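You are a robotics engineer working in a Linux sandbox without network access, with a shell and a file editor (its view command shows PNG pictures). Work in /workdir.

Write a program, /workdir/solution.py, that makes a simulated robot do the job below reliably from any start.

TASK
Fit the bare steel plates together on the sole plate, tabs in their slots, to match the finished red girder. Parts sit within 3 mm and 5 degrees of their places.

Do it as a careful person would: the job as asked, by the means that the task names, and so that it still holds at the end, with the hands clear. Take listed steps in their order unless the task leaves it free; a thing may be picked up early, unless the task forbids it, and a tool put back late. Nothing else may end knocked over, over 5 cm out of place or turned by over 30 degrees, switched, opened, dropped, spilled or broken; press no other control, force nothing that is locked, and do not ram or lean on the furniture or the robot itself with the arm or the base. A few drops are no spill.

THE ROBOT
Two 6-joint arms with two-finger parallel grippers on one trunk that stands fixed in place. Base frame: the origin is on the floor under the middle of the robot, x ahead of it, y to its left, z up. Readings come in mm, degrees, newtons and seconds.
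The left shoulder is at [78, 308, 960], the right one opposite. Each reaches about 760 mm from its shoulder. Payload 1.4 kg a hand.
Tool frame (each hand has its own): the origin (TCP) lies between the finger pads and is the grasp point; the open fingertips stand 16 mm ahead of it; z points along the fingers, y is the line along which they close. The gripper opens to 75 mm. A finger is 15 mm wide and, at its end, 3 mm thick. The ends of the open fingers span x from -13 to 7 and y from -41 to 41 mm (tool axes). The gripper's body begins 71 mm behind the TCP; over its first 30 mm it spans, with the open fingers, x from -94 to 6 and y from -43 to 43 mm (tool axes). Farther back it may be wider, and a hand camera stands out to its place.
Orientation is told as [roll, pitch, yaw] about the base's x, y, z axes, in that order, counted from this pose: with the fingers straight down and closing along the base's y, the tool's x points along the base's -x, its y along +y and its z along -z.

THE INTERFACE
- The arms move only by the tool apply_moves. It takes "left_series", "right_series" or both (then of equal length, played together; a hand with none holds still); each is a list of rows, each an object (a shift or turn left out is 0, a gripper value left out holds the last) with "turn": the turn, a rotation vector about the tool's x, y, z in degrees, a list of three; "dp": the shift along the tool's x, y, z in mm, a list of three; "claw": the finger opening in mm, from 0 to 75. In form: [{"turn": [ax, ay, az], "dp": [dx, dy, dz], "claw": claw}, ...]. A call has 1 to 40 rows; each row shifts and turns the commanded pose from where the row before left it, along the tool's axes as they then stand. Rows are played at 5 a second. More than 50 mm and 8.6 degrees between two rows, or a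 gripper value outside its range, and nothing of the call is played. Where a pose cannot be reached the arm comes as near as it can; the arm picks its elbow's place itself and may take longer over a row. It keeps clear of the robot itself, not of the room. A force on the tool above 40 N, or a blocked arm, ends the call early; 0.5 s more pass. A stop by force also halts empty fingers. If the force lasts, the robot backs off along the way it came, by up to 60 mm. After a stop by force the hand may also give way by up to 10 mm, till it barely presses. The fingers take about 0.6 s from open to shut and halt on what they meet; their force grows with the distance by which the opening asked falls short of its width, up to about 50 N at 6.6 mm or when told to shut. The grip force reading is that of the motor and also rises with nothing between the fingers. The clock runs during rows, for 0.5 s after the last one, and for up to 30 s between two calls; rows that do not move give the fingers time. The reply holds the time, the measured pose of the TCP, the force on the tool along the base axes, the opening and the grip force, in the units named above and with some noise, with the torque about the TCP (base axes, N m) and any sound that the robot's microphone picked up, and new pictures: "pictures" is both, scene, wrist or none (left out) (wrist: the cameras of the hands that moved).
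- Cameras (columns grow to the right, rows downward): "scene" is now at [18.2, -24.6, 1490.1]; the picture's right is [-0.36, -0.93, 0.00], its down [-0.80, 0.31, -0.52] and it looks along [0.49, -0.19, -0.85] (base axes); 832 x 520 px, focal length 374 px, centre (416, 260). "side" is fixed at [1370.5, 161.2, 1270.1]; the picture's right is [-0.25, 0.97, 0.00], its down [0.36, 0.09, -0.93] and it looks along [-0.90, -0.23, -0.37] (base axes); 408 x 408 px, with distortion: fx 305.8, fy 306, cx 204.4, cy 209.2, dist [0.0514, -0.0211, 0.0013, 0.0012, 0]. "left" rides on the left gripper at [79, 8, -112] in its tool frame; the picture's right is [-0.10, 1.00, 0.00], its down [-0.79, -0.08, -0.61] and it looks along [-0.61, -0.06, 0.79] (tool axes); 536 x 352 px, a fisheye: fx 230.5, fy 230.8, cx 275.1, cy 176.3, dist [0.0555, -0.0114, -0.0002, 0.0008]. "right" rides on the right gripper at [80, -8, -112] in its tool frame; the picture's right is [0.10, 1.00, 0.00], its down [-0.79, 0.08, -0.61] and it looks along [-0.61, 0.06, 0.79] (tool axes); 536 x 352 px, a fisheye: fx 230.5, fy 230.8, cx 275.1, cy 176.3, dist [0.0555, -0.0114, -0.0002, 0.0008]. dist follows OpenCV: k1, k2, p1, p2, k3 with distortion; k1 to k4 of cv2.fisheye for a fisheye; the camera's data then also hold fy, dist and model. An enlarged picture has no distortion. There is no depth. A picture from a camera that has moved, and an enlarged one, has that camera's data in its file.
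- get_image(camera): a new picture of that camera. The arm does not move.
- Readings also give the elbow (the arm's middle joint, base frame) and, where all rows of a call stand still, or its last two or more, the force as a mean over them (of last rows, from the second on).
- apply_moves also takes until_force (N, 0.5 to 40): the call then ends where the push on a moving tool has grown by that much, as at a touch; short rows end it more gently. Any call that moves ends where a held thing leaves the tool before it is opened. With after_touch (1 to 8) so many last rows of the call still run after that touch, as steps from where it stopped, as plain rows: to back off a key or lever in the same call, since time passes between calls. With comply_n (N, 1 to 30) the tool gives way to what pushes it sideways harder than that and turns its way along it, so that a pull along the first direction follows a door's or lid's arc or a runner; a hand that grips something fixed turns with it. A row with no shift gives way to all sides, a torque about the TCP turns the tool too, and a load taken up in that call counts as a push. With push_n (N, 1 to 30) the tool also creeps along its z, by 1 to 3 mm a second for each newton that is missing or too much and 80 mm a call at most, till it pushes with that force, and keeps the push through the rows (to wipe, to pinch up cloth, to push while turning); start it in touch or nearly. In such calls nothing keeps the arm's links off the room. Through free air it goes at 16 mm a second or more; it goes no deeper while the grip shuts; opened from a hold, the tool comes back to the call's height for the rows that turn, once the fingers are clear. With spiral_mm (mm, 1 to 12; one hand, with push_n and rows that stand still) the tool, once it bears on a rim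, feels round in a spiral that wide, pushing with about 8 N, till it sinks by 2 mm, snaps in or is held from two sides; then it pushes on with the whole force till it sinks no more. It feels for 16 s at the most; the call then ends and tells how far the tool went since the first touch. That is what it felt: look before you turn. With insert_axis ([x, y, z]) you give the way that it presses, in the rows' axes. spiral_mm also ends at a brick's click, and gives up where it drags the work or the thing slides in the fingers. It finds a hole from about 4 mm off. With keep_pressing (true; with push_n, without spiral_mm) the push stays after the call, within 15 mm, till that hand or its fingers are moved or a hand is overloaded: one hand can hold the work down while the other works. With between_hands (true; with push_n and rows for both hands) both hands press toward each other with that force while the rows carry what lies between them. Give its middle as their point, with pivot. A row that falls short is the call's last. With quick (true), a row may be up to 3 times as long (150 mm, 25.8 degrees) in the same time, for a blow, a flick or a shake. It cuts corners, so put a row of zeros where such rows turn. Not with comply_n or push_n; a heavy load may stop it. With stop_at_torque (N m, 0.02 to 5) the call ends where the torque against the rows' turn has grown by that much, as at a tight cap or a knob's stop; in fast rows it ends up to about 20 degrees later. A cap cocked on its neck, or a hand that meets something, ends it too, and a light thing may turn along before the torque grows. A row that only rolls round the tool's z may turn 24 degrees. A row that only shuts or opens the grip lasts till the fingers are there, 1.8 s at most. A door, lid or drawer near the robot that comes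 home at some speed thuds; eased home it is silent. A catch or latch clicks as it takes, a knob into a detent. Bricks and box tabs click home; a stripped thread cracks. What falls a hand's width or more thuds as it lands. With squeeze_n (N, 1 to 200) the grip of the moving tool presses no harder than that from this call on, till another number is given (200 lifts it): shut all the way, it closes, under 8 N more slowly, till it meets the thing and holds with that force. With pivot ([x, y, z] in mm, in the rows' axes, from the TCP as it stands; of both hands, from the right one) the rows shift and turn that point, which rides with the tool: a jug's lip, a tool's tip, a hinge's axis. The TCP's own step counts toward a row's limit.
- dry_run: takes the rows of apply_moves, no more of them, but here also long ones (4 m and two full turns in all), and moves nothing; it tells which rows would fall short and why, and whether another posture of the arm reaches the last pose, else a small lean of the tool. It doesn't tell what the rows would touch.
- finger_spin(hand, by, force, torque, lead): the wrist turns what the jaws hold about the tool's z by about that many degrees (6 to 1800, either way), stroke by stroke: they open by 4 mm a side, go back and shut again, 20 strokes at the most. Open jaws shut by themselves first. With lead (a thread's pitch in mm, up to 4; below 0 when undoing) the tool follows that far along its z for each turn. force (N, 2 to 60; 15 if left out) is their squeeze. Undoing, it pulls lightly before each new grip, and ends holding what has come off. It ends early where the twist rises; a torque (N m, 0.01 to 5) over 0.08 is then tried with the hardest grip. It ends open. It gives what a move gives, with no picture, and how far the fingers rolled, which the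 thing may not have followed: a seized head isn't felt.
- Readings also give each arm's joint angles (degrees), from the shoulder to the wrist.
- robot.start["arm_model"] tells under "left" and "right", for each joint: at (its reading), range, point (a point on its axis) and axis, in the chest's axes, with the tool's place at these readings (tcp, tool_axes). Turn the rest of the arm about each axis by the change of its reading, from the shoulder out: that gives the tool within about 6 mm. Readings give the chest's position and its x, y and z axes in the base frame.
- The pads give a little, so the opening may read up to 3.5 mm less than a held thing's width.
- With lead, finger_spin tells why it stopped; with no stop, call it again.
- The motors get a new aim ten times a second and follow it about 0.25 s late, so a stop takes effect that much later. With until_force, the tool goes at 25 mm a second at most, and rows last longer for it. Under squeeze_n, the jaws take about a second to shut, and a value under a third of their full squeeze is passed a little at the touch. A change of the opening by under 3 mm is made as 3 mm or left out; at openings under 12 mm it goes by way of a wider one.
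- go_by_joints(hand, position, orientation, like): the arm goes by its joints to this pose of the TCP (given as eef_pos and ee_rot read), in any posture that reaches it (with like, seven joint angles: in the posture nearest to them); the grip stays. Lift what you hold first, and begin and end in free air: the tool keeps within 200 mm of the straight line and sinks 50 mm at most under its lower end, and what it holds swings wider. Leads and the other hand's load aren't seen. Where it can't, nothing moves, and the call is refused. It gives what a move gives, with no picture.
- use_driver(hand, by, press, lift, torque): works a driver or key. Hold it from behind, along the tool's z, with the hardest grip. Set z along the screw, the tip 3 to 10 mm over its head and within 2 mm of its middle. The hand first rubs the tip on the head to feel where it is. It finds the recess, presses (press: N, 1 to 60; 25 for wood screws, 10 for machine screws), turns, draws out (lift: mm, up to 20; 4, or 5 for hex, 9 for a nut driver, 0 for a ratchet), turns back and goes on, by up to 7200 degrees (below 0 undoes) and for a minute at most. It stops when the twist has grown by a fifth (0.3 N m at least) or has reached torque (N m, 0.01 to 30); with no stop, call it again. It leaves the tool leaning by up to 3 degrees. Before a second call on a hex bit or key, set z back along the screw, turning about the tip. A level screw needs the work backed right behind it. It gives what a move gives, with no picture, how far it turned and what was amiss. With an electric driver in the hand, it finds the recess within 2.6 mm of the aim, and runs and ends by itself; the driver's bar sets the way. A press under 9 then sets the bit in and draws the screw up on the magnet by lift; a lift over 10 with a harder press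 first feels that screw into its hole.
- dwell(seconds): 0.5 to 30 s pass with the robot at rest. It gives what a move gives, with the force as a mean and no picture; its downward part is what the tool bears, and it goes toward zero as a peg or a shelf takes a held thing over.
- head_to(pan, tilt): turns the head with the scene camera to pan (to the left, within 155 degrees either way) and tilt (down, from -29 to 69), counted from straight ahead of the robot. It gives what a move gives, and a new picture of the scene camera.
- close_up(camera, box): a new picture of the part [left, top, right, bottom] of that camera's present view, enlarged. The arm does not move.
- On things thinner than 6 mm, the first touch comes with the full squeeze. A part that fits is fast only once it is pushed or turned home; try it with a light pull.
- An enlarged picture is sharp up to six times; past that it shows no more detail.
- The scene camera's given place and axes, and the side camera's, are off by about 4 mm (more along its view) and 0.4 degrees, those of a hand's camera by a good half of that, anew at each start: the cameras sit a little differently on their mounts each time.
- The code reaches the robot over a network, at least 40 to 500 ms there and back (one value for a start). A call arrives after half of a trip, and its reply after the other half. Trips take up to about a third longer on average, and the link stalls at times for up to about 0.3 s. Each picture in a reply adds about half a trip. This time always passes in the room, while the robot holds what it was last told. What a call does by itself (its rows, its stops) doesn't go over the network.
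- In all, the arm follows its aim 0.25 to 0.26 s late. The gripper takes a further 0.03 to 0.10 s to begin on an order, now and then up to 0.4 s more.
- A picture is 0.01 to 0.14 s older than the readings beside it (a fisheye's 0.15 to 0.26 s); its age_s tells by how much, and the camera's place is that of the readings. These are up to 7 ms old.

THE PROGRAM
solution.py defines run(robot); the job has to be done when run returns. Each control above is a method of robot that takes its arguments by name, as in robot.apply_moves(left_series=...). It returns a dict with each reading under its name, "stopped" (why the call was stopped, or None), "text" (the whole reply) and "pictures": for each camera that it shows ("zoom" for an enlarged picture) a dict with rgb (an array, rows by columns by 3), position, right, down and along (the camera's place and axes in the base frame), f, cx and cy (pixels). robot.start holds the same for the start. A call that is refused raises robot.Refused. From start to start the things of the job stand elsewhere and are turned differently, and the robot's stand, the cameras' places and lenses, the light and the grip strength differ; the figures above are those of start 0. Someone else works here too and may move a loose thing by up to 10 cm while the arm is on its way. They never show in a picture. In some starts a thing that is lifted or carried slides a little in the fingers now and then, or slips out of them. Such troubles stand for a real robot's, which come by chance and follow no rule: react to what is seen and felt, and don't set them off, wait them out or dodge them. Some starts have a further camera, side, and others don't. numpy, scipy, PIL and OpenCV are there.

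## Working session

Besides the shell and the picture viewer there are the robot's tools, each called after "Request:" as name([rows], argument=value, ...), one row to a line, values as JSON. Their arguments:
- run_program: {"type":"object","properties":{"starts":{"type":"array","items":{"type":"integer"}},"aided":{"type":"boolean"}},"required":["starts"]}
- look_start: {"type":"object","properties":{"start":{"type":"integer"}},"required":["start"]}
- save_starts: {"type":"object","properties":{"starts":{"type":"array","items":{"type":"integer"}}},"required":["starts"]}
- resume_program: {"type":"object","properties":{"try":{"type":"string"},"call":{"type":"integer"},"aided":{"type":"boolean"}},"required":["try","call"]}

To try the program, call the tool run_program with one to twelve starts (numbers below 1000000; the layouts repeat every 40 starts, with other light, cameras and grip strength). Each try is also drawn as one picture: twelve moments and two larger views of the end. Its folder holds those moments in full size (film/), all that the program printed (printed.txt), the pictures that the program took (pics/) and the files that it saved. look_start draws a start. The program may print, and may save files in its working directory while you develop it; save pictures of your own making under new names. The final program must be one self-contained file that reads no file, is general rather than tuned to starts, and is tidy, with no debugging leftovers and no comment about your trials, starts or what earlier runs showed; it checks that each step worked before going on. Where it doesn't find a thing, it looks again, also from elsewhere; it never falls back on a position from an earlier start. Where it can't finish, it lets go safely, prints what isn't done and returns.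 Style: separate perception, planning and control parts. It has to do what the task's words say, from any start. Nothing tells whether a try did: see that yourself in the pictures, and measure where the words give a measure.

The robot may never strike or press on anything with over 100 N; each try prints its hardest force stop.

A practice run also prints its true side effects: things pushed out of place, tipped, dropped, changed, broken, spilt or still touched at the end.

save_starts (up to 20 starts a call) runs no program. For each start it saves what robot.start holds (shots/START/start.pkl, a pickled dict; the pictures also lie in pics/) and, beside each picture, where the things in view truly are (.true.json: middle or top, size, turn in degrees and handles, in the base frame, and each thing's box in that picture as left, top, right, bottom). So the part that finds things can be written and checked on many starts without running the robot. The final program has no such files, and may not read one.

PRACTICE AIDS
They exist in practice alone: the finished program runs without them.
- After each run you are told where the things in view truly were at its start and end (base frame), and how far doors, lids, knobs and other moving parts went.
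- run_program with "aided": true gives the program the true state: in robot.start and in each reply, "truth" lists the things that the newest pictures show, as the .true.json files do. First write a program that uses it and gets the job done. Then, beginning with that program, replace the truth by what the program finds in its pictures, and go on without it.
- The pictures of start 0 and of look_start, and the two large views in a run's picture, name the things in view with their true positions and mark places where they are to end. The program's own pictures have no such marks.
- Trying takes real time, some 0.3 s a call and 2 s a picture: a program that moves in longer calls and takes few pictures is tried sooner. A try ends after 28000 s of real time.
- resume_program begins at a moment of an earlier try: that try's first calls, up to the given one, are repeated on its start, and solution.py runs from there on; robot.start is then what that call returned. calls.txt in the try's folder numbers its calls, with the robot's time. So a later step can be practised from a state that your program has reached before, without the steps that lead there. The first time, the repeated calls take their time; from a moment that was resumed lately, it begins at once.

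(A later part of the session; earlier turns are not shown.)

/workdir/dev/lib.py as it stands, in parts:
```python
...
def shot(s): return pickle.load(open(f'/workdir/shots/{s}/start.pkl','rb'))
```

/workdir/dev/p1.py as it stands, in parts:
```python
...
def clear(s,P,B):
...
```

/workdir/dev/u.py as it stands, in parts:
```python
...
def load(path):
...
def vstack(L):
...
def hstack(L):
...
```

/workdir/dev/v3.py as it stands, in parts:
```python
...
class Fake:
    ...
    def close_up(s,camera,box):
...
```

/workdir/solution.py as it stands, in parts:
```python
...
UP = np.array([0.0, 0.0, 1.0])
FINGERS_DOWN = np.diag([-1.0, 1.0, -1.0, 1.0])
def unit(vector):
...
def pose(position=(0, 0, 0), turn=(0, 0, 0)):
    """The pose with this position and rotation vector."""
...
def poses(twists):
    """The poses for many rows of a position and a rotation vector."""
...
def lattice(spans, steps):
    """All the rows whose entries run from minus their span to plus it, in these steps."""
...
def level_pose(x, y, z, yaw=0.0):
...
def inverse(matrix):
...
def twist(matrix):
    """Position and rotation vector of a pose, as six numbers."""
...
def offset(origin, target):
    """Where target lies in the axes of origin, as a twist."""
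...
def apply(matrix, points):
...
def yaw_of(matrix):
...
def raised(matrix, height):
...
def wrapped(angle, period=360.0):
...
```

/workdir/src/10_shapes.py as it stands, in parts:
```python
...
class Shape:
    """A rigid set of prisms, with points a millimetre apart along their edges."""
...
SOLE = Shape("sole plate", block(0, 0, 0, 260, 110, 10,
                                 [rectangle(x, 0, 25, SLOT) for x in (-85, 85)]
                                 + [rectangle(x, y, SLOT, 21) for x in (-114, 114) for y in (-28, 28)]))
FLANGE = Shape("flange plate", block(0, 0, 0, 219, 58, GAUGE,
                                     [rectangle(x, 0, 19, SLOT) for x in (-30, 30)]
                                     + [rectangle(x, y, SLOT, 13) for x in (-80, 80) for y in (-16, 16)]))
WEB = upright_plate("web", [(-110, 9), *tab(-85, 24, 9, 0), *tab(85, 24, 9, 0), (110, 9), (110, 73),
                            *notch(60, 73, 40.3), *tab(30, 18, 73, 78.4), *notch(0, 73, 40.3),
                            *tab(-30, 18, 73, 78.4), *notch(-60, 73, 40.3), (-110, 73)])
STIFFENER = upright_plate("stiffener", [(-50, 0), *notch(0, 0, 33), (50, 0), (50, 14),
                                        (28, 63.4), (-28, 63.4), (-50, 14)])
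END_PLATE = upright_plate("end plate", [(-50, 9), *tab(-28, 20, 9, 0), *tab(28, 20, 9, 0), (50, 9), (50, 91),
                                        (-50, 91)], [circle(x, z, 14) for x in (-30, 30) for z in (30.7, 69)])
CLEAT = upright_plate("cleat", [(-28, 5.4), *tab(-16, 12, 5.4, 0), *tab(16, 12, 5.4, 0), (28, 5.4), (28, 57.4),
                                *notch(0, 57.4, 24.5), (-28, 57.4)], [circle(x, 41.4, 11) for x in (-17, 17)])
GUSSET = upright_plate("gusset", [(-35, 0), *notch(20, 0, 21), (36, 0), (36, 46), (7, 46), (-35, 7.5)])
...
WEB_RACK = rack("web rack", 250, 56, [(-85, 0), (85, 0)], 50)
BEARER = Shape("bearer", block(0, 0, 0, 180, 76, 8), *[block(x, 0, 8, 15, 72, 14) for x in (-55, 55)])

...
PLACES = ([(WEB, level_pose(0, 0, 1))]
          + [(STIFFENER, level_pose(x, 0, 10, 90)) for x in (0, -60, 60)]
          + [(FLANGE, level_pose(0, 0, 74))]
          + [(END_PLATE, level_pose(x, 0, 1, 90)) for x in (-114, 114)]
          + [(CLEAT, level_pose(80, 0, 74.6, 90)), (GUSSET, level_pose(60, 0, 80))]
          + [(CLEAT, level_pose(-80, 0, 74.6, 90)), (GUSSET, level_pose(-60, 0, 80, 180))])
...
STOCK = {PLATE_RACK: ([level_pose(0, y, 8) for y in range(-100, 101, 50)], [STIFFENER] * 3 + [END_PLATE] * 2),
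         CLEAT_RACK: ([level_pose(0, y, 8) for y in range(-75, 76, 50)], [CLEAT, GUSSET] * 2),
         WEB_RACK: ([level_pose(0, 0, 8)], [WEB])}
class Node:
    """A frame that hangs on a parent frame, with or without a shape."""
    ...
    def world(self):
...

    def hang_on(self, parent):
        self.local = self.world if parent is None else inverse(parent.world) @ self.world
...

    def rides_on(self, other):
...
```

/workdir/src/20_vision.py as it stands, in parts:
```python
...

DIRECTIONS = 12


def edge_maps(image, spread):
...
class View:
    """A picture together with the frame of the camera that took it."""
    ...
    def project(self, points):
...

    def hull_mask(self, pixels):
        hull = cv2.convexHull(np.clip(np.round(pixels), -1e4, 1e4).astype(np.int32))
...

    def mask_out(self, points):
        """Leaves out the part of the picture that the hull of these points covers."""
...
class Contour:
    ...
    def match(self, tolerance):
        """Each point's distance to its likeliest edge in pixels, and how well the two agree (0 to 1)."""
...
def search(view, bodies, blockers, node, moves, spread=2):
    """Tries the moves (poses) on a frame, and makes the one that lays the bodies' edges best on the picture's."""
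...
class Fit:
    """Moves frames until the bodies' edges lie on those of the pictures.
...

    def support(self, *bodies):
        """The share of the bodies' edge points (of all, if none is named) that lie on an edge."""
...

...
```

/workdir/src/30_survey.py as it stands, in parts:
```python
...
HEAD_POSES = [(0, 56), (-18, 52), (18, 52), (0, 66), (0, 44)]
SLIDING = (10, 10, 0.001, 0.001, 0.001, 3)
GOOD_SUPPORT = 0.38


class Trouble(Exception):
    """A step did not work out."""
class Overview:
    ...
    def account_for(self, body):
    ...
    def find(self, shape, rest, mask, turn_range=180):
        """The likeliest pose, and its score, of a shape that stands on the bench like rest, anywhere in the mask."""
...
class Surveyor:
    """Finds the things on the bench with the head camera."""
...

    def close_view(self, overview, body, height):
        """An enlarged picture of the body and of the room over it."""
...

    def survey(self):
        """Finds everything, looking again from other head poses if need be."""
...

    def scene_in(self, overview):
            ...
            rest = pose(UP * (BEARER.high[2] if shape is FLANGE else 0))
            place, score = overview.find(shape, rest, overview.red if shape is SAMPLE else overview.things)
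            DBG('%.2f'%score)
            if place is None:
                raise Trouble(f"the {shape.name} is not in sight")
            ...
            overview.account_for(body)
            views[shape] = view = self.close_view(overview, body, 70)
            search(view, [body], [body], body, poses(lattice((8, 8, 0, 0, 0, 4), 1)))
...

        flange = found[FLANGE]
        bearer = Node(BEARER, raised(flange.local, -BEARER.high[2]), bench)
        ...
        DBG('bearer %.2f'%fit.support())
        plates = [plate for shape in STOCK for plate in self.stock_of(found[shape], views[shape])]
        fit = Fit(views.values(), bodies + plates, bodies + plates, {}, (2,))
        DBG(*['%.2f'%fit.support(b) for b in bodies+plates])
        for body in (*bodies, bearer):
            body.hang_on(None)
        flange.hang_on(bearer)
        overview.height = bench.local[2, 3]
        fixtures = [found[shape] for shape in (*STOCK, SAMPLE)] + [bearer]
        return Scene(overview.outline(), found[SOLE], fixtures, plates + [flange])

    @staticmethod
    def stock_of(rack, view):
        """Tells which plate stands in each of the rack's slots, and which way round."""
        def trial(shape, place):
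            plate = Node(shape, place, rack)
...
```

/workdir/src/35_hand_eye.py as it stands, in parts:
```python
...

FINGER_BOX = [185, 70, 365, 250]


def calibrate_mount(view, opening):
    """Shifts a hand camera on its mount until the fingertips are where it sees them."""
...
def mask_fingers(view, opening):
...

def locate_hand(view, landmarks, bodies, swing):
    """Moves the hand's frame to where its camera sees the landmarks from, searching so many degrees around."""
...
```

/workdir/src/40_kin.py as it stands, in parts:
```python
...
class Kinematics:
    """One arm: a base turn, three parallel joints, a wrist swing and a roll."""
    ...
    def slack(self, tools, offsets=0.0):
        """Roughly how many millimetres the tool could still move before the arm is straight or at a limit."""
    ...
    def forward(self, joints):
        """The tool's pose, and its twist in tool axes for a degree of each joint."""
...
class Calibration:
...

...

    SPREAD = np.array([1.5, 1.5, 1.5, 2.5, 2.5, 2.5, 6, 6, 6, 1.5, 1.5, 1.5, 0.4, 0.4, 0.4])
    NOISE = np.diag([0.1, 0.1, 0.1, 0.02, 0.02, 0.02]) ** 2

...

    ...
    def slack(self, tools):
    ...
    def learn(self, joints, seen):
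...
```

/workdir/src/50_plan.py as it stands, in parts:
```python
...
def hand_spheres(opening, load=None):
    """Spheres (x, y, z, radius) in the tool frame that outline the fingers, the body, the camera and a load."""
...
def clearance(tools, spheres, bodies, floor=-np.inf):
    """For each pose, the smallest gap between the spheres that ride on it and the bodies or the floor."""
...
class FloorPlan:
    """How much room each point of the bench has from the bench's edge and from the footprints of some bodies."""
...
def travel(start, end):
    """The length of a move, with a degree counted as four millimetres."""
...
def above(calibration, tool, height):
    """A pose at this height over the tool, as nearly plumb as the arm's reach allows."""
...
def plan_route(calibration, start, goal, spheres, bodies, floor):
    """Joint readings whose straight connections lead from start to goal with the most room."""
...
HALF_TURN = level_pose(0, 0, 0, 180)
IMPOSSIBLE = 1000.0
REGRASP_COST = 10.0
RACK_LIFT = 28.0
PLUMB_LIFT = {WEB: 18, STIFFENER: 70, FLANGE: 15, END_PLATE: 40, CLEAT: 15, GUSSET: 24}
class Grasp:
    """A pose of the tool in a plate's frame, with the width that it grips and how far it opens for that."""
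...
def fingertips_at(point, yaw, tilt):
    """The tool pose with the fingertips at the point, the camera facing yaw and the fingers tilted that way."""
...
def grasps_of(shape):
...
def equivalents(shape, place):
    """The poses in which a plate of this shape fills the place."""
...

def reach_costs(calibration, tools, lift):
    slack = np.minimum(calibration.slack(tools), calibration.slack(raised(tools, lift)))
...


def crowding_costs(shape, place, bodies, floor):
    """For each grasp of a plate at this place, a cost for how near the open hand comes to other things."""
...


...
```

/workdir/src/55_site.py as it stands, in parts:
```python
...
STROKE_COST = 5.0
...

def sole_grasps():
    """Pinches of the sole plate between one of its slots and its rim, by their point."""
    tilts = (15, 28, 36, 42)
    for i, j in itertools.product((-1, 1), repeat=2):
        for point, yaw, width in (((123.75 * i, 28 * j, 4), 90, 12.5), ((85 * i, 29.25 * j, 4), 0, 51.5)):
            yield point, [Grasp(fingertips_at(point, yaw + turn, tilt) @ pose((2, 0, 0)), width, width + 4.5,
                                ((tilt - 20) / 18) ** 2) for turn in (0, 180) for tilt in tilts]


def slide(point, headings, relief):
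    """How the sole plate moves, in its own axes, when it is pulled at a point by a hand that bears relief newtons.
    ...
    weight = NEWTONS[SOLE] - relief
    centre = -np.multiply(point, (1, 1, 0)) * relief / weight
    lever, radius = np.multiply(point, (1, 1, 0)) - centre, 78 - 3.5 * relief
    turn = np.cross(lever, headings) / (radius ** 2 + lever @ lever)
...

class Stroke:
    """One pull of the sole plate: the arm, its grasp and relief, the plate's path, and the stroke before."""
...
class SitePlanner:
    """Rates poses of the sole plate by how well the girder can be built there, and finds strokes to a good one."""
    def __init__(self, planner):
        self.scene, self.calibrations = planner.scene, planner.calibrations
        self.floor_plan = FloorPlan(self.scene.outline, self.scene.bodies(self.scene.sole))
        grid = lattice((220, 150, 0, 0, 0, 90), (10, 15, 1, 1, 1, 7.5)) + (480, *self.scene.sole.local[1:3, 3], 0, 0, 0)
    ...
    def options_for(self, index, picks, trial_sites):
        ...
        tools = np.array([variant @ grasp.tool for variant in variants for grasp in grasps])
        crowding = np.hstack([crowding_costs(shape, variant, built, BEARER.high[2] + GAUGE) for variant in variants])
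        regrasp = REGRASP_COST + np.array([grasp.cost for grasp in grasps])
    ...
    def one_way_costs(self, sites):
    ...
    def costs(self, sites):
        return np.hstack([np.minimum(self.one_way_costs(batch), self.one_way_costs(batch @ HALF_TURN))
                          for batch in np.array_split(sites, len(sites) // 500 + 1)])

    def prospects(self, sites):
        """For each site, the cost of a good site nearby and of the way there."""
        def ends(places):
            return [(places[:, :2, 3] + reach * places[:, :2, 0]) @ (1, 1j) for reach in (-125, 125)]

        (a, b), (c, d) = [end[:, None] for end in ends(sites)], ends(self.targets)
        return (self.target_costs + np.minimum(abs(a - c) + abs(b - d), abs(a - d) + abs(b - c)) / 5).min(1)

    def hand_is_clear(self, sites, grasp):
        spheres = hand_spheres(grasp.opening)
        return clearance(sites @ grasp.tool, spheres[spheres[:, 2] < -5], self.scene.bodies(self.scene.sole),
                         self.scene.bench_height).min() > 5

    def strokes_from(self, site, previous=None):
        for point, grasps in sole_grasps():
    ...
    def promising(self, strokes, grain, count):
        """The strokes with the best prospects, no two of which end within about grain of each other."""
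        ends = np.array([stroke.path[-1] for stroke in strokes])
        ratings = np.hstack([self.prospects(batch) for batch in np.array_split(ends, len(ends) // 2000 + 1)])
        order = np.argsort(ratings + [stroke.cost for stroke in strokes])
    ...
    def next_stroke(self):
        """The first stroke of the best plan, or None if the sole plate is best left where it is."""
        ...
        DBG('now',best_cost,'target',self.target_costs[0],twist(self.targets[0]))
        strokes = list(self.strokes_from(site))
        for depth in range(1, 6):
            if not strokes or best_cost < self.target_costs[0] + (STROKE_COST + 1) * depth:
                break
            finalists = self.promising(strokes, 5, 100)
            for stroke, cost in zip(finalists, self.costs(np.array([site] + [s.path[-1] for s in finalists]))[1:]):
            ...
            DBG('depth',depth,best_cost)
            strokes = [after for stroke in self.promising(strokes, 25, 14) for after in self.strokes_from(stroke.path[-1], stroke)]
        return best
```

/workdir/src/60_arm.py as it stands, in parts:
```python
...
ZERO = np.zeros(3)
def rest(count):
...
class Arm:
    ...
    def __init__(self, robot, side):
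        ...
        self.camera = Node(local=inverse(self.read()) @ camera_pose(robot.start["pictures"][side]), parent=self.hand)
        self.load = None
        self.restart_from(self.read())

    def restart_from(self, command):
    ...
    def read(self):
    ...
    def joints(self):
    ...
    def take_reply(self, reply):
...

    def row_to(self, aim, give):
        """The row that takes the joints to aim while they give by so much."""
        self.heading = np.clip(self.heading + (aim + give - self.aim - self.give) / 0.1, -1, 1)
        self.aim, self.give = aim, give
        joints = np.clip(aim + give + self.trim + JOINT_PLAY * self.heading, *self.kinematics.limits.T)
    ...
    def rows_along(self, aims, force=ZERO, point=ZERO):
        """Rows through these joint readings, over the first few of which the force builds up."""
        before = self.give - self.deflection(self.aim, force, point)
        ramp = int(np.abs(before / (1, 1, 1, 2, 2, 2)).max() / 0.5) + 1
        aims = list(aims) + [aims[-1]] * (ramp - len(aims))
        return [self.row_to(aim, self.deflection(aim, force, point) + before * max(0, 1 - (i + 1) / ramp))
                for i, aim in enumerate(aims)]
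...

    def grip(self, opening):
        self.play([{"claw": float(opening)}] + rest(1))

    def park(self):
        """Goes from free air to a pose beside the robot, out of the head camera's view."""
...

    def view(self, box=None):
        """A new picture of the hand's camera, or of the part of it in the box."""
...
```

View /workdir/v/a.png

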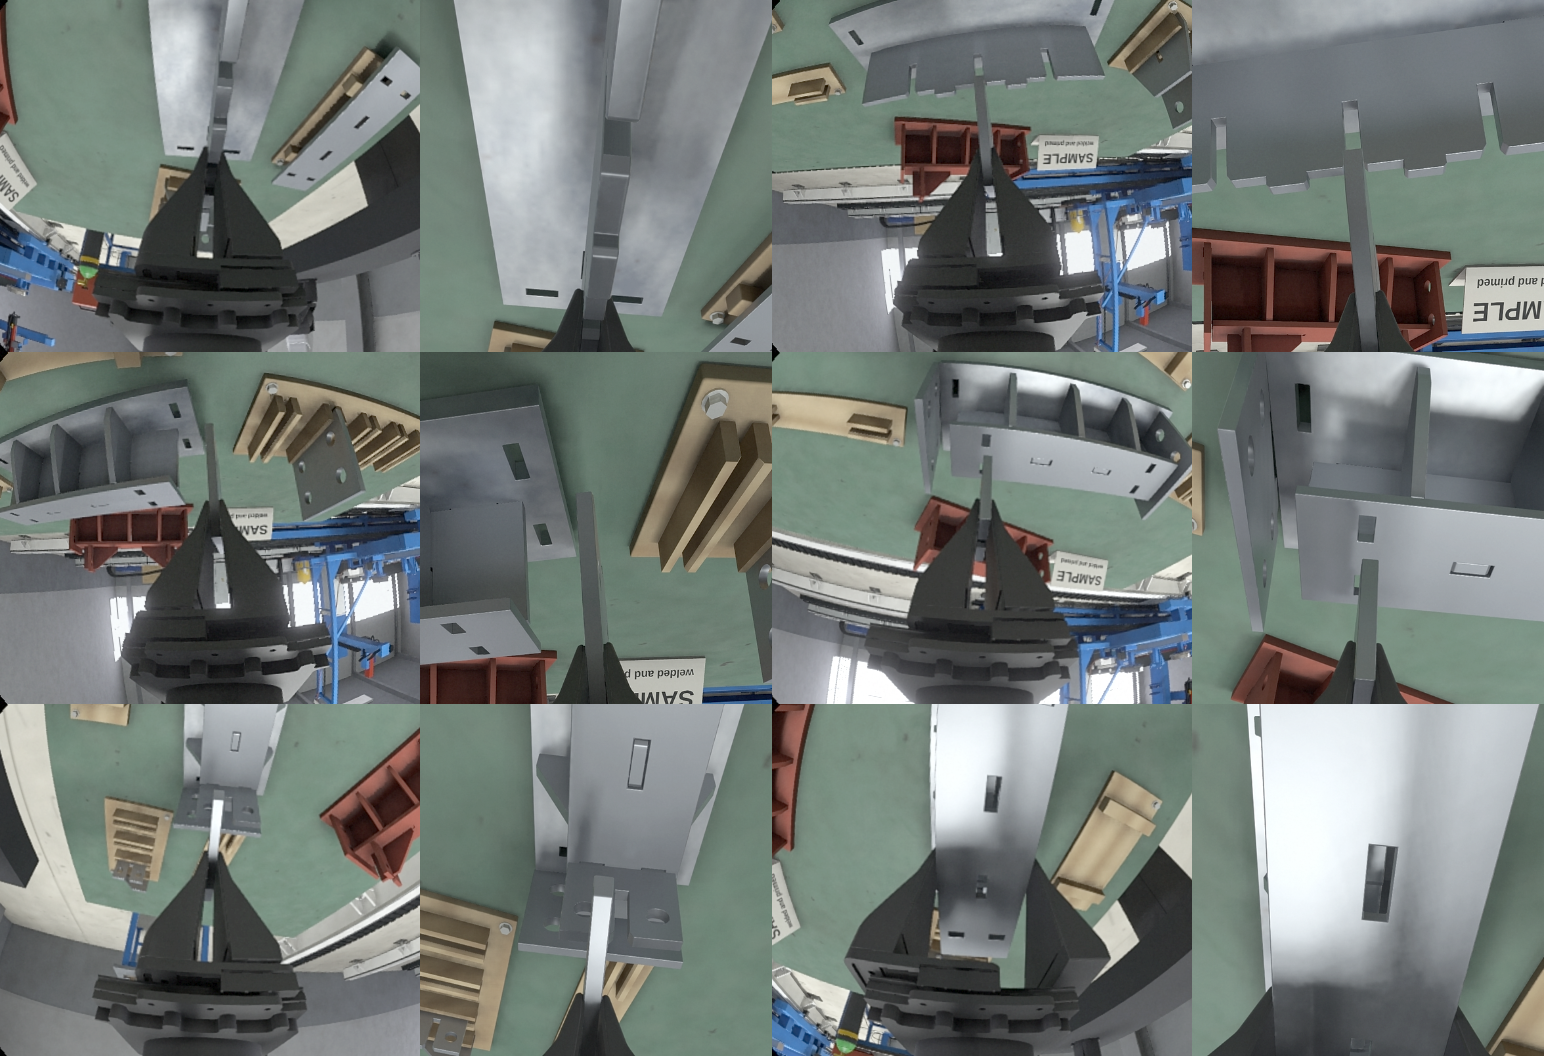

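```bash
cd /workdir/dev; python3 - <<'EOF'
def sub(p,*pairs):
    p='../src/'+p;s=open(p).read()
    for a,b in zip(pairs[::2],pairs[1::2]):
        assert a in s,(p,a);s=s.replace(a,b)
    open(p,'w').write(s)
open('ed.py','w').write('''def sub(p,*pairs):
    p='/workdir/src/'+p;s=open(p).read()
    for a,b in zip(pairs[::2],pairs[1::2]):
        assert a in s,(p,a);s=s.replace(a,b)
    open(p,'w').write(s)
def cut(p,a,b,new):
    p='/workdir/src/'+p;s=open(p).read();i=s.index(a);j=s.index(b,i) if b else len(s);open(p,'w').write(s[:i]+new+s[j:])
''')
from ed import cut
cut('55_site.py','def sole_grasps','def slide','''def sole_grasps():
    """Pinches of the sole plate between one of its slots and its rim, by their point."""
    for i, j in itertools.product((-1, 1), repeat=2):
        for point, yaw, width in (((123.75 * i, 28 * j, 0), 90, 12.5), ((85 * i, 29.25 * j, 0), 0, 51.5)):
            yield point, [Grasp(level_pose(*point, yaw + turn) @ fingertips_at((tilt / 6 - 2, 0, 1 + tilt / 9), 0, tilt),
                                width, width + 4, ((tilt - 20) / 18) ** 2) for turn in (0, 180) for tilt in (15, 28, 36, 42)]


''')
sub('55_site.py','''    centre = -np.multiply(point, (1, 1, 0)) * relief / weight
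    lever, radius = np.multiply(point, (1, 1, 0)) - centre, 78 - 3.5 * relief''','''    centre = -np.array(point) * relief / weight
    lever, radius = point - centre, 78 - 3.5 * relief''',
'''        spheres = hand_spheres(grasp.opening)
        return clearance(sites @ grasp.tool, spheres[spheres[:, 2] < -5], self.scene.bodies(self.scene.sole),
                         self.scene.bench_height).min() > 5
''','''        spheres = hand_spheres(grasp.opening)
        spheres[spheres[:, 2] < -15, 3] += 5
        bodies = self.scene.bodies(self.scene.sole)
        return clearance(sites @ grasp.tool, spheres, bodies, self.scene.bench_height - 2).min() > 2
''',
'''        return np.hstack([np.minimum(self.one_way_costs(batch), self.one_way_costs(batch @ HALF_TURN))
                          for batch in np.array_split(sites, len(sites) // 500 + 1)])
''','''        """How hard it is to build at each site, plus a little for its distance from where the sole plate lay."""
        return end_distances(sites, self.origin[None])[:, 0] / 50 + np.hstack([
            np.minimum(self.one_way_costs(batch), self.one_way_costs(batch @ HALF_TURN))
            for batch in np.array_split(sites, len(sites) // 300 + 1)])
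''',
'''        def ends(places):
            return [(places[:, :2, 3] + reach * places[:, :2, 0]) @ (1, 1j) for reach in (-125, 125)]

        (a, b), (c, d) = [end[:, None] for end in ends(sites)], ends(self.targets)
        return (self.target_costs + np.minimum(abs(a - c) + abs(b - d), abs(a - d) + abs(b - c)) / 5).min(1)
''','''        return (self.target_costs + end_distances(sites, self.targets) / 5).min(1)
''',
'''class Stroke:''','''def end_distances(sites, others):
    """How far the two ends of the sole plate have to go from each of the sites to each of the others."""
    def ends(places):
        return [(places[:, :2, 3] + reach * places[:, :2, 0]) @ (1, 1j) for reach in (-125, 125)]

    (a, b), (c, d) = [end[:, None] for end in ends(sites)], ends(others)
    return np.minimum(abs(a - c) + abs(b - d), abs(a - d) + abs(b - c))


class Stroke:''',
'''        self.floor_plan = FloorPlan(''','''        self.origin = self.scene.sole.local
        self.floor_plan = FloorPlan(''',
'len(ends) // 2000','len(ends) // 1000',
'''        strokes = list(self.strokes_from(site))
        for depth in range(1, 6):
            if not strokes or best_cost < self.target_costs[0] + (STROKE_COST + 1) * depth:
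                break
''','''        beam = [None]
        for depth in range(1, 6):
            if best_cost < self.target_costs[0] + (STROKE_COST + 1) * depth:
                break
            strokes = [after for before in beam for after in self.strokes_from(before.path[-1] if before else site, before)]
            if not strokes:
                break
''',
'''            strokes = [after for stroke in self.promising(strokes, 25, 14) for after in self.strokes_from(stroke.path[-1], stroke)]
        return best
''','''            beam = self.promising(strokes, 25, 12)
        return best

    def better_way_round(self):
        """The sole plate's pose, with its two like ends named so that building is easiest."""
        sites = np.array(equivalents(SOLE, self.scene.sole.local))
        return sites[self.one_way_costs(sites).argmin()]
''')
sub('40_kin.py','2.5, 6, 6, 6,','2.5, 8, 8, 6,')
sub('10_shapes.py','''BEARER = Shape(''','''BEARER = Shape(''')
cut('60_arm.py','    def park(self)','    def view','''    def go_home_by_joints(self):
        """Goes from free air to the home pose, before anything is known of the bench."""
        self.restart_from(self.home)
        orientation = Rotation.from_matrix((self.home @ FINGERS_DOWN)[:3, :3]).as_euler("xyz", degrees=True)
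        try:
            self.take_reply(self.robot.go_by_joints(hand=self.side, position=self.home[:3, 3].tolist(),
                                                    orientation=orientation.tolist(), like=np.insert(self.aim, 2, 0).tolist()))
        except self.robot.Refused:
            self.restart_from(self.read())
            self.follow([self.kinematics.joints(self.home)])

''')
sub('60_arm.py','''        self.load = None
        self.restart_from(self.read())
''','''        outward = np.sign(self.kinematics.base[1])
        self.home = fingertips_at(self.kinematics.base + (175, 165 * outward, 10), -12 * outward, 30)
        self.load = None
        self.restart_from(self.read())
''',
'''    def row_to(self, aim, give):
        """The row that takes the joints to aim while they give by so much."""
        self.heading = np.clip(self.heading + (aim + give - self.aim - self.give) / 0.1, -1, 1)
''','''    def row_to(self, aim, give, effort=0.0):
        """The row that takes the joints to aim while they give by so much, effort of which is for a force."""
        self.heading = np.clip(self.heading + (aim + give - self.aim - self.give + effort / 2) / 0.1, -1, 1)
''',
'''        before = self.give - self.deflection(self.aim, force, point)
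''','''        before = self.give - self.deflection(self.aim, force, point)
        effort = self.deflection(self.aim, force, point) - self.deflection(self.aim, ZERO, ZERO)
''',
'before * max(0, 1 - (i + 1) / ramp))','before * max(0, 1 - (i + 1) / ramp), effort)')
cut('35_hand_eye.py','def locate_hand',None,'''def mask_other_hand(view, tool, opening):
    spheres = hand_spheres(opening)
    for part in (spheres[spheres[:, 0] < 10], spheres[spheres[:, 0] > 10]):
        box = part[:, None, :3] + (part[:, None, 3:] + 1) * np.vstack([np.eye(3), -np.eye(3)])
        view.mask_out(apply(tool, box.reshape(-1, 3)))


def locate_hand(view, landmarks, bodies, swing, shift=0):
    """Moves the hand's frame to where its camera sees the landmarks from, searching by so many degrees and millimetres."""
    hand, mount = view.camera.parent, view.camera.local
    still = [body for body in bodies if not body.rides_on(hand)]
    if shift:
        spans, steps = (shift, shift, shift, swing, swing, swing), (8, 8, 8, 1.5, 1.5, 3)
        search(view, still, bodies, hand, mount @ poses(lattice(spans, steps)) @ inverse(mount), spread=4)
    if swing:
        turns = poses(lattice((0, 0, 0, swing, swing, swing), (1, 1, 1, 0.7, 0.7, 1.4)))
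        search(view, still, bodies, hand, mount @ turns @ inverse(mount))
    return Fit([view], landmarks, bodies, {hand: (8, 8, 8, 3, 3, 3)}, (6, 4, 3, 2))


def locate_load(views, plate, bodies):
    """Finds how a plate sits in the fingers, searching for it if it has slid; gives the weakest view's support."""
    def fit(doubt):
        result = Fit(views, [plate], bodies, {plate: doubt}, (5, 3, 2))
        return [result.support(view=view) for view in views if result.count(view=view) > 25]

    def slides(span, step):
        pads = pose((0, 0, 8))
        return inverse(plate.local) @ pads @ poses(lattice((span, 0, span, 0, span, 0), step)) @ inverse(pads) @ plate.local

    before = plate.local
    trials = [(fit((2, 1, 2, 1, 2, 1)), plate.local)]
    for view in views[::-1]:
        if min(max(trials, key=lambda trial: sum(trial[0]))[0], default=0) < 0.5:
            plate.local = before
            search(view, [plate], bodies, plate, slides(21, 1.5), spread=3)
            search(view, [plate], bodies, plate, slides(3, 0.5))
            trials.append((fit((2, 1, 2, 1, 2, 1)), plate.local))
    supports, plate.local = max(trials, key=lambda trial: sum(trial[0]) + 0.08 * (trial is trials[0]))
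    DBG('   inhand',offset(before,plate.local),[np.round(t[0],2).tolist() for t in trials])
    return np.mean(supports) if supports else 0.0


''')
sub('35_hand_eye.py',"gives the weakest view's support","gives the views' mean support")
cut('20_vision.py','    def support(self, *bodies)',None,'''    def chosen(self, body, view):
        return [contour for contour in self.contours if body in (None, contour.body) and view in (None, contour.view)]

    def count(self, body=None, view=None):
        return sum(float(contour.trust.sum()) for contour in self.chosen(body, view))

    def support(self, body=None, view=None):
        """The share of the edge points, of one body or in one view if named, that lie on an edge."""
        hits = sum(float((contour.match(1.6)[1] * contour.trust).sum()) for contour in self.chosen(body, view))
        return hits / (self.count(body, view) + 3.0)


''')
sub('20_vision.py','''    def hull_mask(''','''    def box_around(self, points):
        """The part of the picture that shows these points, or None if it shows too little of them."""
        pixels = np.clip(self.project(points), 0, self.size)
        return np.r_[pixels.min(0), pixels.max(0)].astype(int).tolist() if np.ptp(pixels, axis=0).min() > 16 else None

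    def hull_mask(''','DIRECTIONS = 12\n','DIRECTIONS = 12\nGOOD_SUPPORT = 0.38\n')
sub('10_shapes.py','''    def hang_on(''','''    def corners(self, margin, headroom=0.0):
        """The corners of a box around the shape, in the world."""
        low, high = self.shape.low - margin, self.shape.high + margin + UP * headroom
        return apply(self.world, list(itertools.product(*zip(low, high))))

    def hang_on(''')
sub('30_survey.py','GOOD_SUPPORT = 0.38\n','')
cut('30_survey.py','    def close_view','    def survey','''    def close_view(self, overview, body, headroom):
        """An enlarged picture of the body and of the room over it."""
        box = overview.view.box_around(body.corners(22, headroom))
        if box is None:
            raise Trouble(f"the {body.shape.name} is not in sight")
        return View(self.robot.close_up(camera="scene", box=box)["pictures"]["zoom"], self.camera)

''')
cut('30_survey.py','        flange = found[FLANGE]','        for body in (*bodies, bearer)','''        plates = [plate for shape in STOCK for plate in self.stock_of(found[shape], views[shape])]
        fit = Fit(views.values(), bodies + plates, bodies + plates, {}, (2,))
        DBG(*['%.2f'%fit.support(b) for b in bodies+plates])
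        for body in bodies + plates:
            if fit.support(body) < GOOD_SUPPORT:
                raise Trouble(f"the {body.shape.name} is not clearly seen")

        flange, view = found[FLANGE], views[FLANGE]
        bearer = Node(BEARER, raised(flange.local, -BEARER.high[2]), bench)
        view.mask_out(flange.corners(1.5))
        for _ in range(2):
            search(view, [bearer], [bearer], bearer, poses(lattice((24, 24, 0, 0, 0, 10), 1)))
        Fit([view], [bearer], [bearer, *bodies], {bearer: SLIDING}, (4, 3, 2))
''')
sub('30_survey.py','self.close_view(overview, body, 70)','self.close_view(overview, body, 50)',"            DBG('%.2f'%score)\n",'','place, score = overview.find','place, _ = overview.find')
s=open('../src/30_survey.py').read().rstrip('\n')+'''

    def update(self, scene, plates):
        """Finds the sole plate and these plates anew, and gives those that are not found."""
        missing = [scene.sole, *plates]
        for head_pose in HEAD_POSES[:3]:
            overview = self.overview(head_pose, scene.bench_height)
            Fit([overview.view], scene.fixtures, scene.bodies(), {self.camera: (0.5, 0.5, 0.5, 0.2, 0.2, 0.2)}, (3, 2))
            for body in scene.bodies(*missing):
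                overview.account_for(body)
            views = {}
            for body in list(missing):
                support = body.parent or body
                if support not in views:
                    views[support] = self.close_view(overview, support, 100 if support is scene.sole else 50)
                if self.confirm(views[support], body, scene):
                    missing.remove(body)
                    overview.account_for(body)
            missing = [body for body in missing if not self.recover(overview, body, scene)]
            if not missing:
                break
        return missing

    @staticmethod
    def confirm(view, body, scene):
        """Fits a body near where it is thought to be, and leaves it as it was if it is not there."""
        before, group = body.local, scene.landmarks(body)
        search(view, group, scene.bodies(), body, poses(lattice((10, 10, 0, 0, 0, 6), 1)))
        doubt = SLIDING if body is scene.sole else (3, 3, 0.5, 2, 1, 3)
        fit = Fit([view], group, scene.bodies(), {body: doubt}, (5, 3, 2))
        DBG('   confirm',body.shape.name,offset(before,body.local),'%.2f'%fit.support())
        if fit.support() < 0.48:
            body.local = before
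        return body.local is not before

    def recover(self, overview, body, scene):
        """Looks all over the bench for a body that is not where it was."""
        before = body.parent, body.local
        place, _ = overview.find(body.shape, np.eye(4), overview.things, 360 if body.shape is GUSSET else 180)
        if place is not None:
            body.parent, body.local = None, min(equivalents(body.shape, place), key=lambda p: travel(body.world, p))
            if self.confirm(self.close_view(overview, body, 100 if body is scene.sole else 0), body, scene):
                for part in scene.landmarks(body):
                    overview.account_for(part)
                return True
        body.parent, body.local = before
        return False


'''
open('../src/30_survey.py','w').write(s)
cut('50_plan.py','def crowding_costs',None,'''def crowding_costs(grasps, place, bodies, floor):
    """For each grasp of a plate at this place, a cost for how near the open hand comes to other things."""
    room = np.zeros(len(grasps))
    for width, opening in {(grasp.width, grasp.opening) for grasp in grasps}:
        index = [i for i, grasp in enumerate(grasps) if grasp.opening == opening]
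        shut = hand_spheres(width)
        spheres = np.vstack([hand_spheres(opening), shut[shut[:, 2] > 5]])
        room[index] = clearance([place @ grasps[i].tool for i in index], spheres, bodies, floor)
    return np.where(room < 2.4, IMPOSSIBLE, (np.maximum(8 - room, 0) / 3.5) ** 2)


class Transfer:
    """One carry: an arm takes a plate by a grasp to a pose on a support, or on the bench if that is None."""

    def __init__(self, plate, side, grasp, support, place):
        self.plate, self.side, self.grasp = plate, side, grasp
        self.target = Node(local=place, parent=support)


class TransferPlanner:
    """Chooses plates, arms and grasps that work both where a plate is and where it has to go."""

    def __init__(self, scene, calibrations):
        self.scene, self.calibrations = scene, calibrations

    def costs(self, plate, grasps, place, lift):
        """For each arm, the cost of each grasp of the plate when it stands at this world pose."""
        tools = place @ np.array([grasp.tool for grasp in grasps])
        crowding = crowding_costs(grasps, place, self.scene.bodies(plate), self.scene.bench_height)
        return np.array([reach_costs(calibration, tools, lift) + crowding for calibration in self.calibrations.values()])

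    def pick_costs(self, plate):
        grasps = grasps_of(plate.shape)
        return self.costs(plate, grasps, plate.world, RACK_LIFT) + [grasp.cost for grasp in grasps]

    def place_costs(self, plate, grasps, place):
        return np.array([self.costs(plate, grasps, self.scene.sole.world @ variant, PLUMB_LIFT[plate.shape])
                         for variant in equivalents(plate.shape, place)])

    def cheapest(self, plate, grasps, costs, support, places):
        """The carry for the least of the costs, which are indexed by place, arm and grasp."""
        place, arm, grasp = np.unravel_index(costs.argmin(), costs.shape)
        return Transfer(plate, list(self.calibrations)[arm], grasps[grasp], support, places[place])

    def next_transfer(self, plates, places):
        """The carry that best serves the first of the places, when these like plates have to fill them all."""
        grasps = grasps_of(plates[0].shape)
        picks = [self.pick_costs(plate) for plate in plates]
        drops = [self.place_costs(plates[0], grasps, place) for place in places[:len(plates)]]
        table = [[min((pick + drop).min(), pick.min() + drop.min() + REGRASP_COST) for pick in picks] for drop in drops]
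        table[0] = np.multiply(table[0], 1.05)
        chosen = linear_sum_assignment(table)[1][0]
        return self.carry(plates[chosen], grasps, picks[chosen], drops[0], places[0])

    def onward_transfer(self, plate, side, grasp, place):
        """The best carry for a plate that is in the hand already."""
        grasps = [Grasp(inverse(plate.local), grasp.width, grasp.opening)]
        pick = np.array([[0 if arm == side else IMPOSSIBLE] for arm in self.calibrations])
        return self.carry(plate, grasps, pick, self.place_costs(plate, grasps, place), place)

    def carry(self, plate, grasps, pick, drop, place):
        """The carry to the place, or to the bench if another grasp serves the place much better."""
        direct = (pick + drop).min()
        if direct > pick.min() + REGRASP_COST:
            stopover = self.stopover(plate, grasps, pick, place, min(direct, IMPOSSIBLE))
            if stopover:
                return stopover
        if direct >= IMPOSSIBLE:
            raise Trouble(f"no hand can bring the {plate.shape.name} to its place")
        return self.cheapest(plate, grasps, pick + drop, self.scene.sole, equivalents(plate.shape, place))

    def free_spots(self, plate):
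        """Poses on the bench where the plate can stand on its edge with room around it."""
        twists = lattice((300, 600, 0, 0, 0, 180), (30, 30, 1, 1, 1, 30)) + (450, 0, self.scene.bench_height, 0, 0, 0)
        spots = poses(twists[twists[:, 5] < 180])
        foot = np.linspace(plate.shape.low, plate.shape.high, 5) * (1, 0, 0)
        return spots[FloorPlan(self.scene.outline, self.scene.bodies(plate)).room(spots, foot) > 21 + plate.shape.high[1]]

    def stopover(self, plate, grasps, pick, place, to_beat):
        """A carry to a spot on the bench where the plate can be taken by a grasp that suits its place."""
        regrasps = grasps_of(plate.shape)
        drop = self.place_costs(plate, regrasps, place).min(0) + [grasp.cost for grasp in regrasps]
        if pick.min() + drop.min() + REGRASP_COST >= to_beat:
            return None
        spots = self.free_spots(plate)
        estimate = np.linalg.norm(spots[:, :3, 3] - self.scene.sole.world[:3, 3], axis=1) / 300
        for choice, costs in ((grasps, pick), (regrasps, drop)):
            by_arm = []
            for row, calibration in zip(costs, self.calibrations.values()):
                by_arm += [row[i] + reach_costs(calibration, spots @ choice[i].tool, RACK_LIFT) for i in np.argsort(row)[:60:2]]
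            estimate += np.min(by_arm, axis=0)
        best = None
        for rank, spot in enumerate(spots[np.argsort(estimate)[:150:3]]):
            if best and rank > 8:
                break
            leaving = pick + self.costs(plate, grasps, spot, RACK_LIFT)
            total = leaving.min() + (drop + self.costs(plate, regrasps, spot, RACK_LIFT)).min() + REGRASP_COST
            if total < to_beat:
                to_beat, best = total, self.cheapest(plate, grasps, leaving[None], None, [spot])
        return best


''')
sub('55_site.py','crowding_costs(shape, variant','crowding_costs(grasps, variant')
EOF
cat > ../src/70_work.py <<'EOF'
# ---------------------------------------------------------------------------
# Control: one arm at work
# ---------------------------------------------------------------------------

FINGERTIP = np.array([0.0, 0.0, 14.0])


class Worker:
    """Moves an arm about the scene by what its camera sees, and takes hold of things."""

    def __init__(self, arm, scene):
        self.arm, self.scene = arm, scene
        self.at_home = True
        self.grasp = None
        self.home_view = None

    def go(self, goal):
        arm = self.arm
        self.at_home, self.home_view = False, None
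        arm.follow(plan_route(arm.calibration, arm.calibration.tool(arm.aim), goal, hand_spheres(arm.opening, arm.load),
                              self.scene.bodies(arm.load), self.scene.bench_height))

    def go_home(self):
        if not self.at_home:
            self.go(self.arm.calibration.tool(self.arm.kinematics.joints(self.arm.home)))
            self.at_home = True

    def view(self, box=None):
        view = self.arm.view(box)
        mask_fingers(view, self.arm.opening)
        return view

    def look(self, support, swing=0):
        """Finds the hand's true pose from a picture of a support and what stands on it."""
        arm, view = self.arm, self.view()
        self.check_grip()
        expected = arm.hand.local
        for turn, shift in ((swing, 0), (swing + 3, 0), (swing + 3, 8)):
            if locate_hand(view, self.scene.landmarks(support), self.scene.bodies(), turn, shift).support() > GOOD_SUPPORT:
                arm.calibration.learn(arm.joints, arm.hand.local)
                return view
            arm.hand.local = expected
        raise Trouble(f"the {arm.side} hand's camera does not show the {support.shape.name if support else 'bench'} where it was")

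    def calibrate(self):
        """Finds the camera's place on the hand, and the joints' offsets with the arm bent and stretched."""
        arm = self.arm
        shoulder, sole = arm.kinematics.base, self.scene.sole.local[:3, 3]
        way = unit((sole - shoulder) * (1, 1, 0))
        for distance, height, tilt in ((340, 175, 15), (540, 150, 30)):
            point = np.r_[(shoulder + distance * way)[:2], sole[2] + height]
            self.go(above(arm.calibration, fingertips_at(point, np.degrees(np.arctan2(way[1], way[0])), tilt), 10))
            if tilt < 20:
                given = arm.camera.local
                if calibrate_mount(arm.view(FINGER_BOX), arm.opening) < 0.5:
                    arm.camera.local = given
            self.look(None, swing=8)
        self.go_home()

    def watch(self, points, support, other_arm):
        """An enlarged picture of the points from the home pose, with the camera located by the support, or None."""
        hand, bodies = self.arm.hand, self.scene.bodies()
        if self.home_view is None:
            self.home_view = self.view()
            mask_other_hand(self.home_view, other_arm.hand.local, other_arm.opening)
            locate_hand(self.home_view, self.scene.landmarks(), bodies, 4)
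        box = self.home_view.box_around(points)
        if box is None:
            return None
        view, landmarks, mount = self.view(box), self.scene.landmarks(support), self.arm.camera.local
        mask_other_hand(view, other_arm.hand.local, other_arm.opening)
        before = hand.local
        search(view, landmarks, bodies, hand, mount @ poses(lattice((0, 0, 0, 1, 1, 0), 0.08)) @ inverse(mount))
        fit = Fit([view], landmarks, bodies, {hand: (3, 3, 3, 0.5, 0.5, 0.5)}, (6, 4, 2))
        DBG(view.n,'  watch',box,offset(before,hand.local),'%.2f'%fit.support(),int(fit.count()))
        if fit.support() > GOOD_SUPPORT and fit.count() > 60:
            return view
        hand.local = before
        return None

    def settle(self, goal, support, tolerance, tries=4):
        """Corrects the tool's place until the camera finds it near enough to the goal."""
        for attempt in range(tries):
            self.look(support)
            self.arm.accept_position()
            miss = goal[:3, 3] - self.arm.hand.local[:3, 3]
            if np.linalg.norm(miss * (1, 1, 0.5)) < tolerance or attempt == tries - 1:
                return
            self.arm.move(goal)

    def check_grip(self):
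        if self.grasp and abs(self.arm.opening - self.grasp.width) > 3:
            self.grasp = None
            raise Trouble(f"the {self.arm.side} hand has no hold of the plate")

    def take_hold(self, body, grasp):
        """Lowers the open fingers around a body and shuts them."""
        arm, scene = self.arm, self.scene
        support = body if body is scene.sole else body.parent
        arm.grip(grasp.opening)
        self.go(above(arm.calibration, body.world @ grasp.tool, 55))
        view = self.look(support, swing=5)
        if body is not support:
            doubt = (2, 1, 0.1, 0.5, 0.1, 1) if support else (3, 3, 0.1, 0.5, 0.1, 3)
            fit = Fit([view], [body], scene.bodies(), {body: doubt})
            DBG('   seen %.2f'%fit.support(),int(fit.count()))
            if fit.support() < 0.3:
                raise Trouble(f"the {body.shape.name} is not where it was")
        tool = body.world @ grasp.tool
        depth = body.shape.high[2] - apply(grasp.tool, FINGERTIP)[2]
        tight = grasp.opening - grasp.width < 8
        near = raised(tool, depth + 8)
        arm.accept_position()
        for _ in range(5):
            arm.move(near)
            self.settle(near, support, 1.3 if tight else 4)
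            arm.move(raised(tool, -1.0 * tight), speed=20 if tight else 30)
            self.look(support)
            if arm.hand.local[2, 3] - tool[2, 3] < min(0.6 * depth + 1, 6):
                break
        else:
            raise Trouble(f"the fingers do not get down around the {body.shape.name}")
        if not tight and np.linalg.norm((arm.hand.local - tool)[:3, 3]) > 1.8:
            arm.accept_position()
            arm.move(tool)
        arm.grip(0)
        self.grasp = grasp
        return self.look(support)

    def pick(self, plate, grasp):
        arm = self.arm
        view = self.take_hold(plate, grasp)
        Fit([view], [plate], self.scene.bodies(), {plate: (1, 1, 0.1, 2, 0.1, 1)})
        self.source = Node(local=plate.local, parent=plate.parent)
        plate.hang_on(arm.hand)
        DBG('   grasp dev',offset(inverse(grasp.tool),plate.local))
        arm.load = plate
        arm.accept_position()
        arm.move(arm.hand.local, raised(arm.hand.local, RACK_LIFT), speed=25)
        self.check_grip()

    def let_go(self):
        """Opens the fingers without disturbing what they hold, and lifts them clear."""
        arm, opening = self.arm, self.grasp.opening
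        arm.relax()
        self.grasp = None
        arm.grip(opening)
        arm.move(raised(arm.hand.local, 15), above(arm.calibration, arm.hand.local, 38), speed=30)

    def pull(self, stroke):
        """Slides the sole plate by a stroke, steering by where the hand has got to."""
        arm, sole = self.arm, self.scene.sole
        goal = apply(stroke.path[-1], stroke.point)
        self.take_hold(sole, stroke.grasp)
        arm.accept_position()
        tool = inverse(sole.local) @ arm.hand.local
        remaining, stalls = np.inf, 0
        while stalls < 3:
            way = goal - apply(sole.local, stroke.point)
            stalls += np.linalg.norm(way) > remaining - 1
            remaining = np.linalg.norm(way)
            DBG('   pull',twist(sole.local),way)
            if remaining < 1.5:
                break
            site, rows, length = sole.local, [], min(remaining + stalls, 35)
            for _ in range(count := int(length / 6) + 1):
                shift, turn, force = slide(stroke.point, unit(way) @ site[:3, :3], stroke.relief)
                site = site @ pose(shift * length / count, turn * length / count)
                rows += arm.rows_toward(site @ tool, 70, site[:3, :3] @ force, FINGERTIP)
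            arm.play(rows + rest(1))
            self.check_grip()
            site = arm.hand.local @ inverse(tool)
            sole.local = level_pose(*apply(site, stroke.point)[:2], sole.local[2, 3], yaw_of(site)) @ pose(np.negative(stroke.point))
        self.let_go()

    def withdraw(self):
        """Gets the hand clear after a trouble, with the plate if it still holds one."""
        arm = self.arm
        if arm.load and not self.grasp:
            arm.load.parent, arm.load.local = self.source.parent, self.source.local
            arm.relax()
        if self.at_home:
            return
        if not arm.load:
            self.grasp = None
            arm.relax()
            if arm.is_shut:
                arm.grip(min(max(arm.opening + 5, 13), 75))
        height = PLUMB_LIFT[arm.load.shape] + 20 if arm.load else 35
        arm.move(raised(arm.hand.local, 15), above(arm.calibration, arm.hand.local, height), speed=30)
        self.go_home()


# ---------------------------------------------------------------------------
# Control: setting a plate into its slots
# ---------------------------------------------------------------------------

MOUTH = {WEB: 9, STIFFENER: 31.3, FLANGE: 5.4, END_PLATE: 9, CLEAT: 5.4, GUSSET: 19.1}
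LAP_TOP = {STIFFENER: 64, GUSSET: 52}
TOUCH = 2.0  # newtons


class Insertion:
    """Brings the plate in a worker's hand to a target, while the other hand's camera watches from the side.

    Heights count from the target: at top the plate enters the notch of the plate that it crosses,
    and at mouth its own tabs or notch begin to guide it.
    """

    def __init__(self, worker, watcher, target):
        self.worker, self.watcher, self.target = worker, watcher, target
        self.arm, self.scene, self.plate, self.support = worker.arm, worker.scene, worker.arm.load, target.parent
        shape = self.plate.shape
        self.mouth = MOUTH[shape] if self.support else 0
        self.top = LAP_TOP.get(shape, self.mouth) if self.support else 0
        self.outward = np.sign(target.local[:3, 3] @ target.local[:3, 1]) if shape is END_PLATE and self.support else 0

    def tool_for(self, x=0.0, y=0.0, z=0.0, turn=ZERO):
        return self.target.world @ pose((x, y, z), turn) @ inverse(self.plate.local)

    def miss(self):
        self.worker.look(self.support)
        DBG('   miss',offset(self.target.world, self.plate.world))
        return offset(self.target.world, self.plate.world)

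    def rows(self, goal, press, push=ZERO):
        """Rows to a goal while the plate's foot presses down and pushes along the target's axes."""
        force = self.target.world[:3, :3] @ push - UP * press
        return self.arm.rows_toward(goal, 25, force, self.plate.local[:3, 3])

    def side_views(self):
        around = np.vstack([self.plate.corners(18), apply(self.target.world, lattice((60, 60, 0), 60) - UP * 25)])
        view = self.watcher.watch(around, self.support, self.arm)
        return [view] if view else []

    def measure_load(self, swing=0):
        views = [self.worker.look(self.support, swing), self.worker.view(LOAD_BOX), *self.side_views()]
        if locate_load(views, self.plate, self.scene.bodies()) < 0.3:
            raise Trouble(f"the {self.plate.shape.name} is not clearly seen in the fingers")
        if self.arm.calibration.slack(np.array([self.tool_for(), self.tool_for(z=self.mouth + 3)])).min() < -1:
            raise Trouble(f"the {self.plate.shape.name} cannot reach its place as it is held")

    def swing(self):
        """How far the plate has to swing in its own plane for the arm to lift it over the plate that it crosses."""
        angles = (0, 6, -6, 12, -12, 18, -18) if self.top > self.mouth else (0,)
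        return max(angles, key=lambda angle: min(8, self.arm.calibration.slack(self.tool_for(z=self.top + 8, turn=(0, angle, 0)))))

    def run(self):
        over = self.tool_for(y=self.outward * 28, z=self.top + 7, turn=(0, self.swing(), 0))
        self.worker.go(above(self.arm.calibration, over, 22))
        self.measure_load(swing=5)
        self.arm.accept_position()
        for attempt in range(5):
            if self.lower(attempt > 0) and self.engage() and self.seat():
                return self.release()
            self.arm.move(raised(self.arm.hand.local, 4), speed=25)
        raise Trouble(f"the {self.plate.shape.name} does not go into its slots")

    def lower(self, measure_again):
        """Lines the plate up over the target and lowers it to the mouth of its slots."""
        swing = self.swing()

        def hover():
            return self.tool_for(y=self.outward * 5, z=self.top + 6 + abs(swing) / 3, turn=(0, swing, 0))

        self.arm.move(hover(), speed=30)
        if measure_again:
            self.measure_load()
        self.worker.settle(hover(), self.support, 1.7 if self.support else 4)
        if self.top > self.mouth:
            self.arm.move(self.tool_for(z=self.top - 10, turn=(0, swing * 0.6, 0)), speed=25)
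            if self.miss()[2] > self.top - 4:
                return False
            self.arm.move(self.tool_for(z=self.mouth + 6), speed=25)
            if abs(self.miss()[0]) > 1.5:
                self.arm.accept_position()
                self.arm.move(self.tool_for(z=self.mouth + 5), speed=25)
        rows = self.rows(self.tool_for(z=self.mouth + 4), 0) + self.rows(self.tool_for(z=self.mouth - 2.5), 0) + rest(1)
        self.arm.play(rows + self.rows(self.tool_for(z=self.mouth - 2.5), TOUCH if self.support else 0.5) + rest(1))
        return True

    def engage(self):
        """Nudges the plate toward its slots, pressing lightly, until it drops in."""
        if not self.support:
            return True
        for nudge in range(5):
            miss = self.miss()
            if abs(miss[0]) > 4 or abs(miss[1]) > 5:
                return False
            if miss[2] < self.mouth - 2.5:
                return True
            if nudge == 4:
                return False
            push = -unit(miss[:3] * (0.5, 1, 0)) * (0.9 + 0.3 * nudge)
            rows = self.rows(self.tool_for(z=self.mouth - 1), TOUCH, push / 2)
            for share, press, yaw in ((1, TOUCH, 0), (1, TOUCH, 1), (1, TOUCH, -1), (0, 2 * TOUCH, 0.7), (0, 2 * TOUCH, 0)):
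                rows += self.rows(self.tool_for(z=self.mouth - 1, turn=(0, 0, yaw - miss[5] / 2)), press, push * share)
            self.arm.play(rows + rest(1))

    def seat(self):
        """Presses the plate home, rocking it if it binds."""
        if not self.support:
            return self.miss()[2] < 2
        for attempt in range(4):
            rock = np.array([(1, 0, 1), (-1, 1, -1), (0, -1, 0)]) * (1 + attempt / 2) if attempt else []
            self.arm.play([row for turn in (*rock, ZERO) for row in self.rows(self.tool_for(turn=turn), TOUCH + attempt)] + rest(1))
            miss = self.miss()
            if np.abs(miss[:2]).max() > 3.5:
                return False
            if miss[2] + abs(np.radians(miss[4])) * self.plate.shape.high[0] / 2 < 1.6 + 0.3 * attempt:
                return True
        return False

    def release(self):
        """Lets go of the plate and checks that it stays at the target."""
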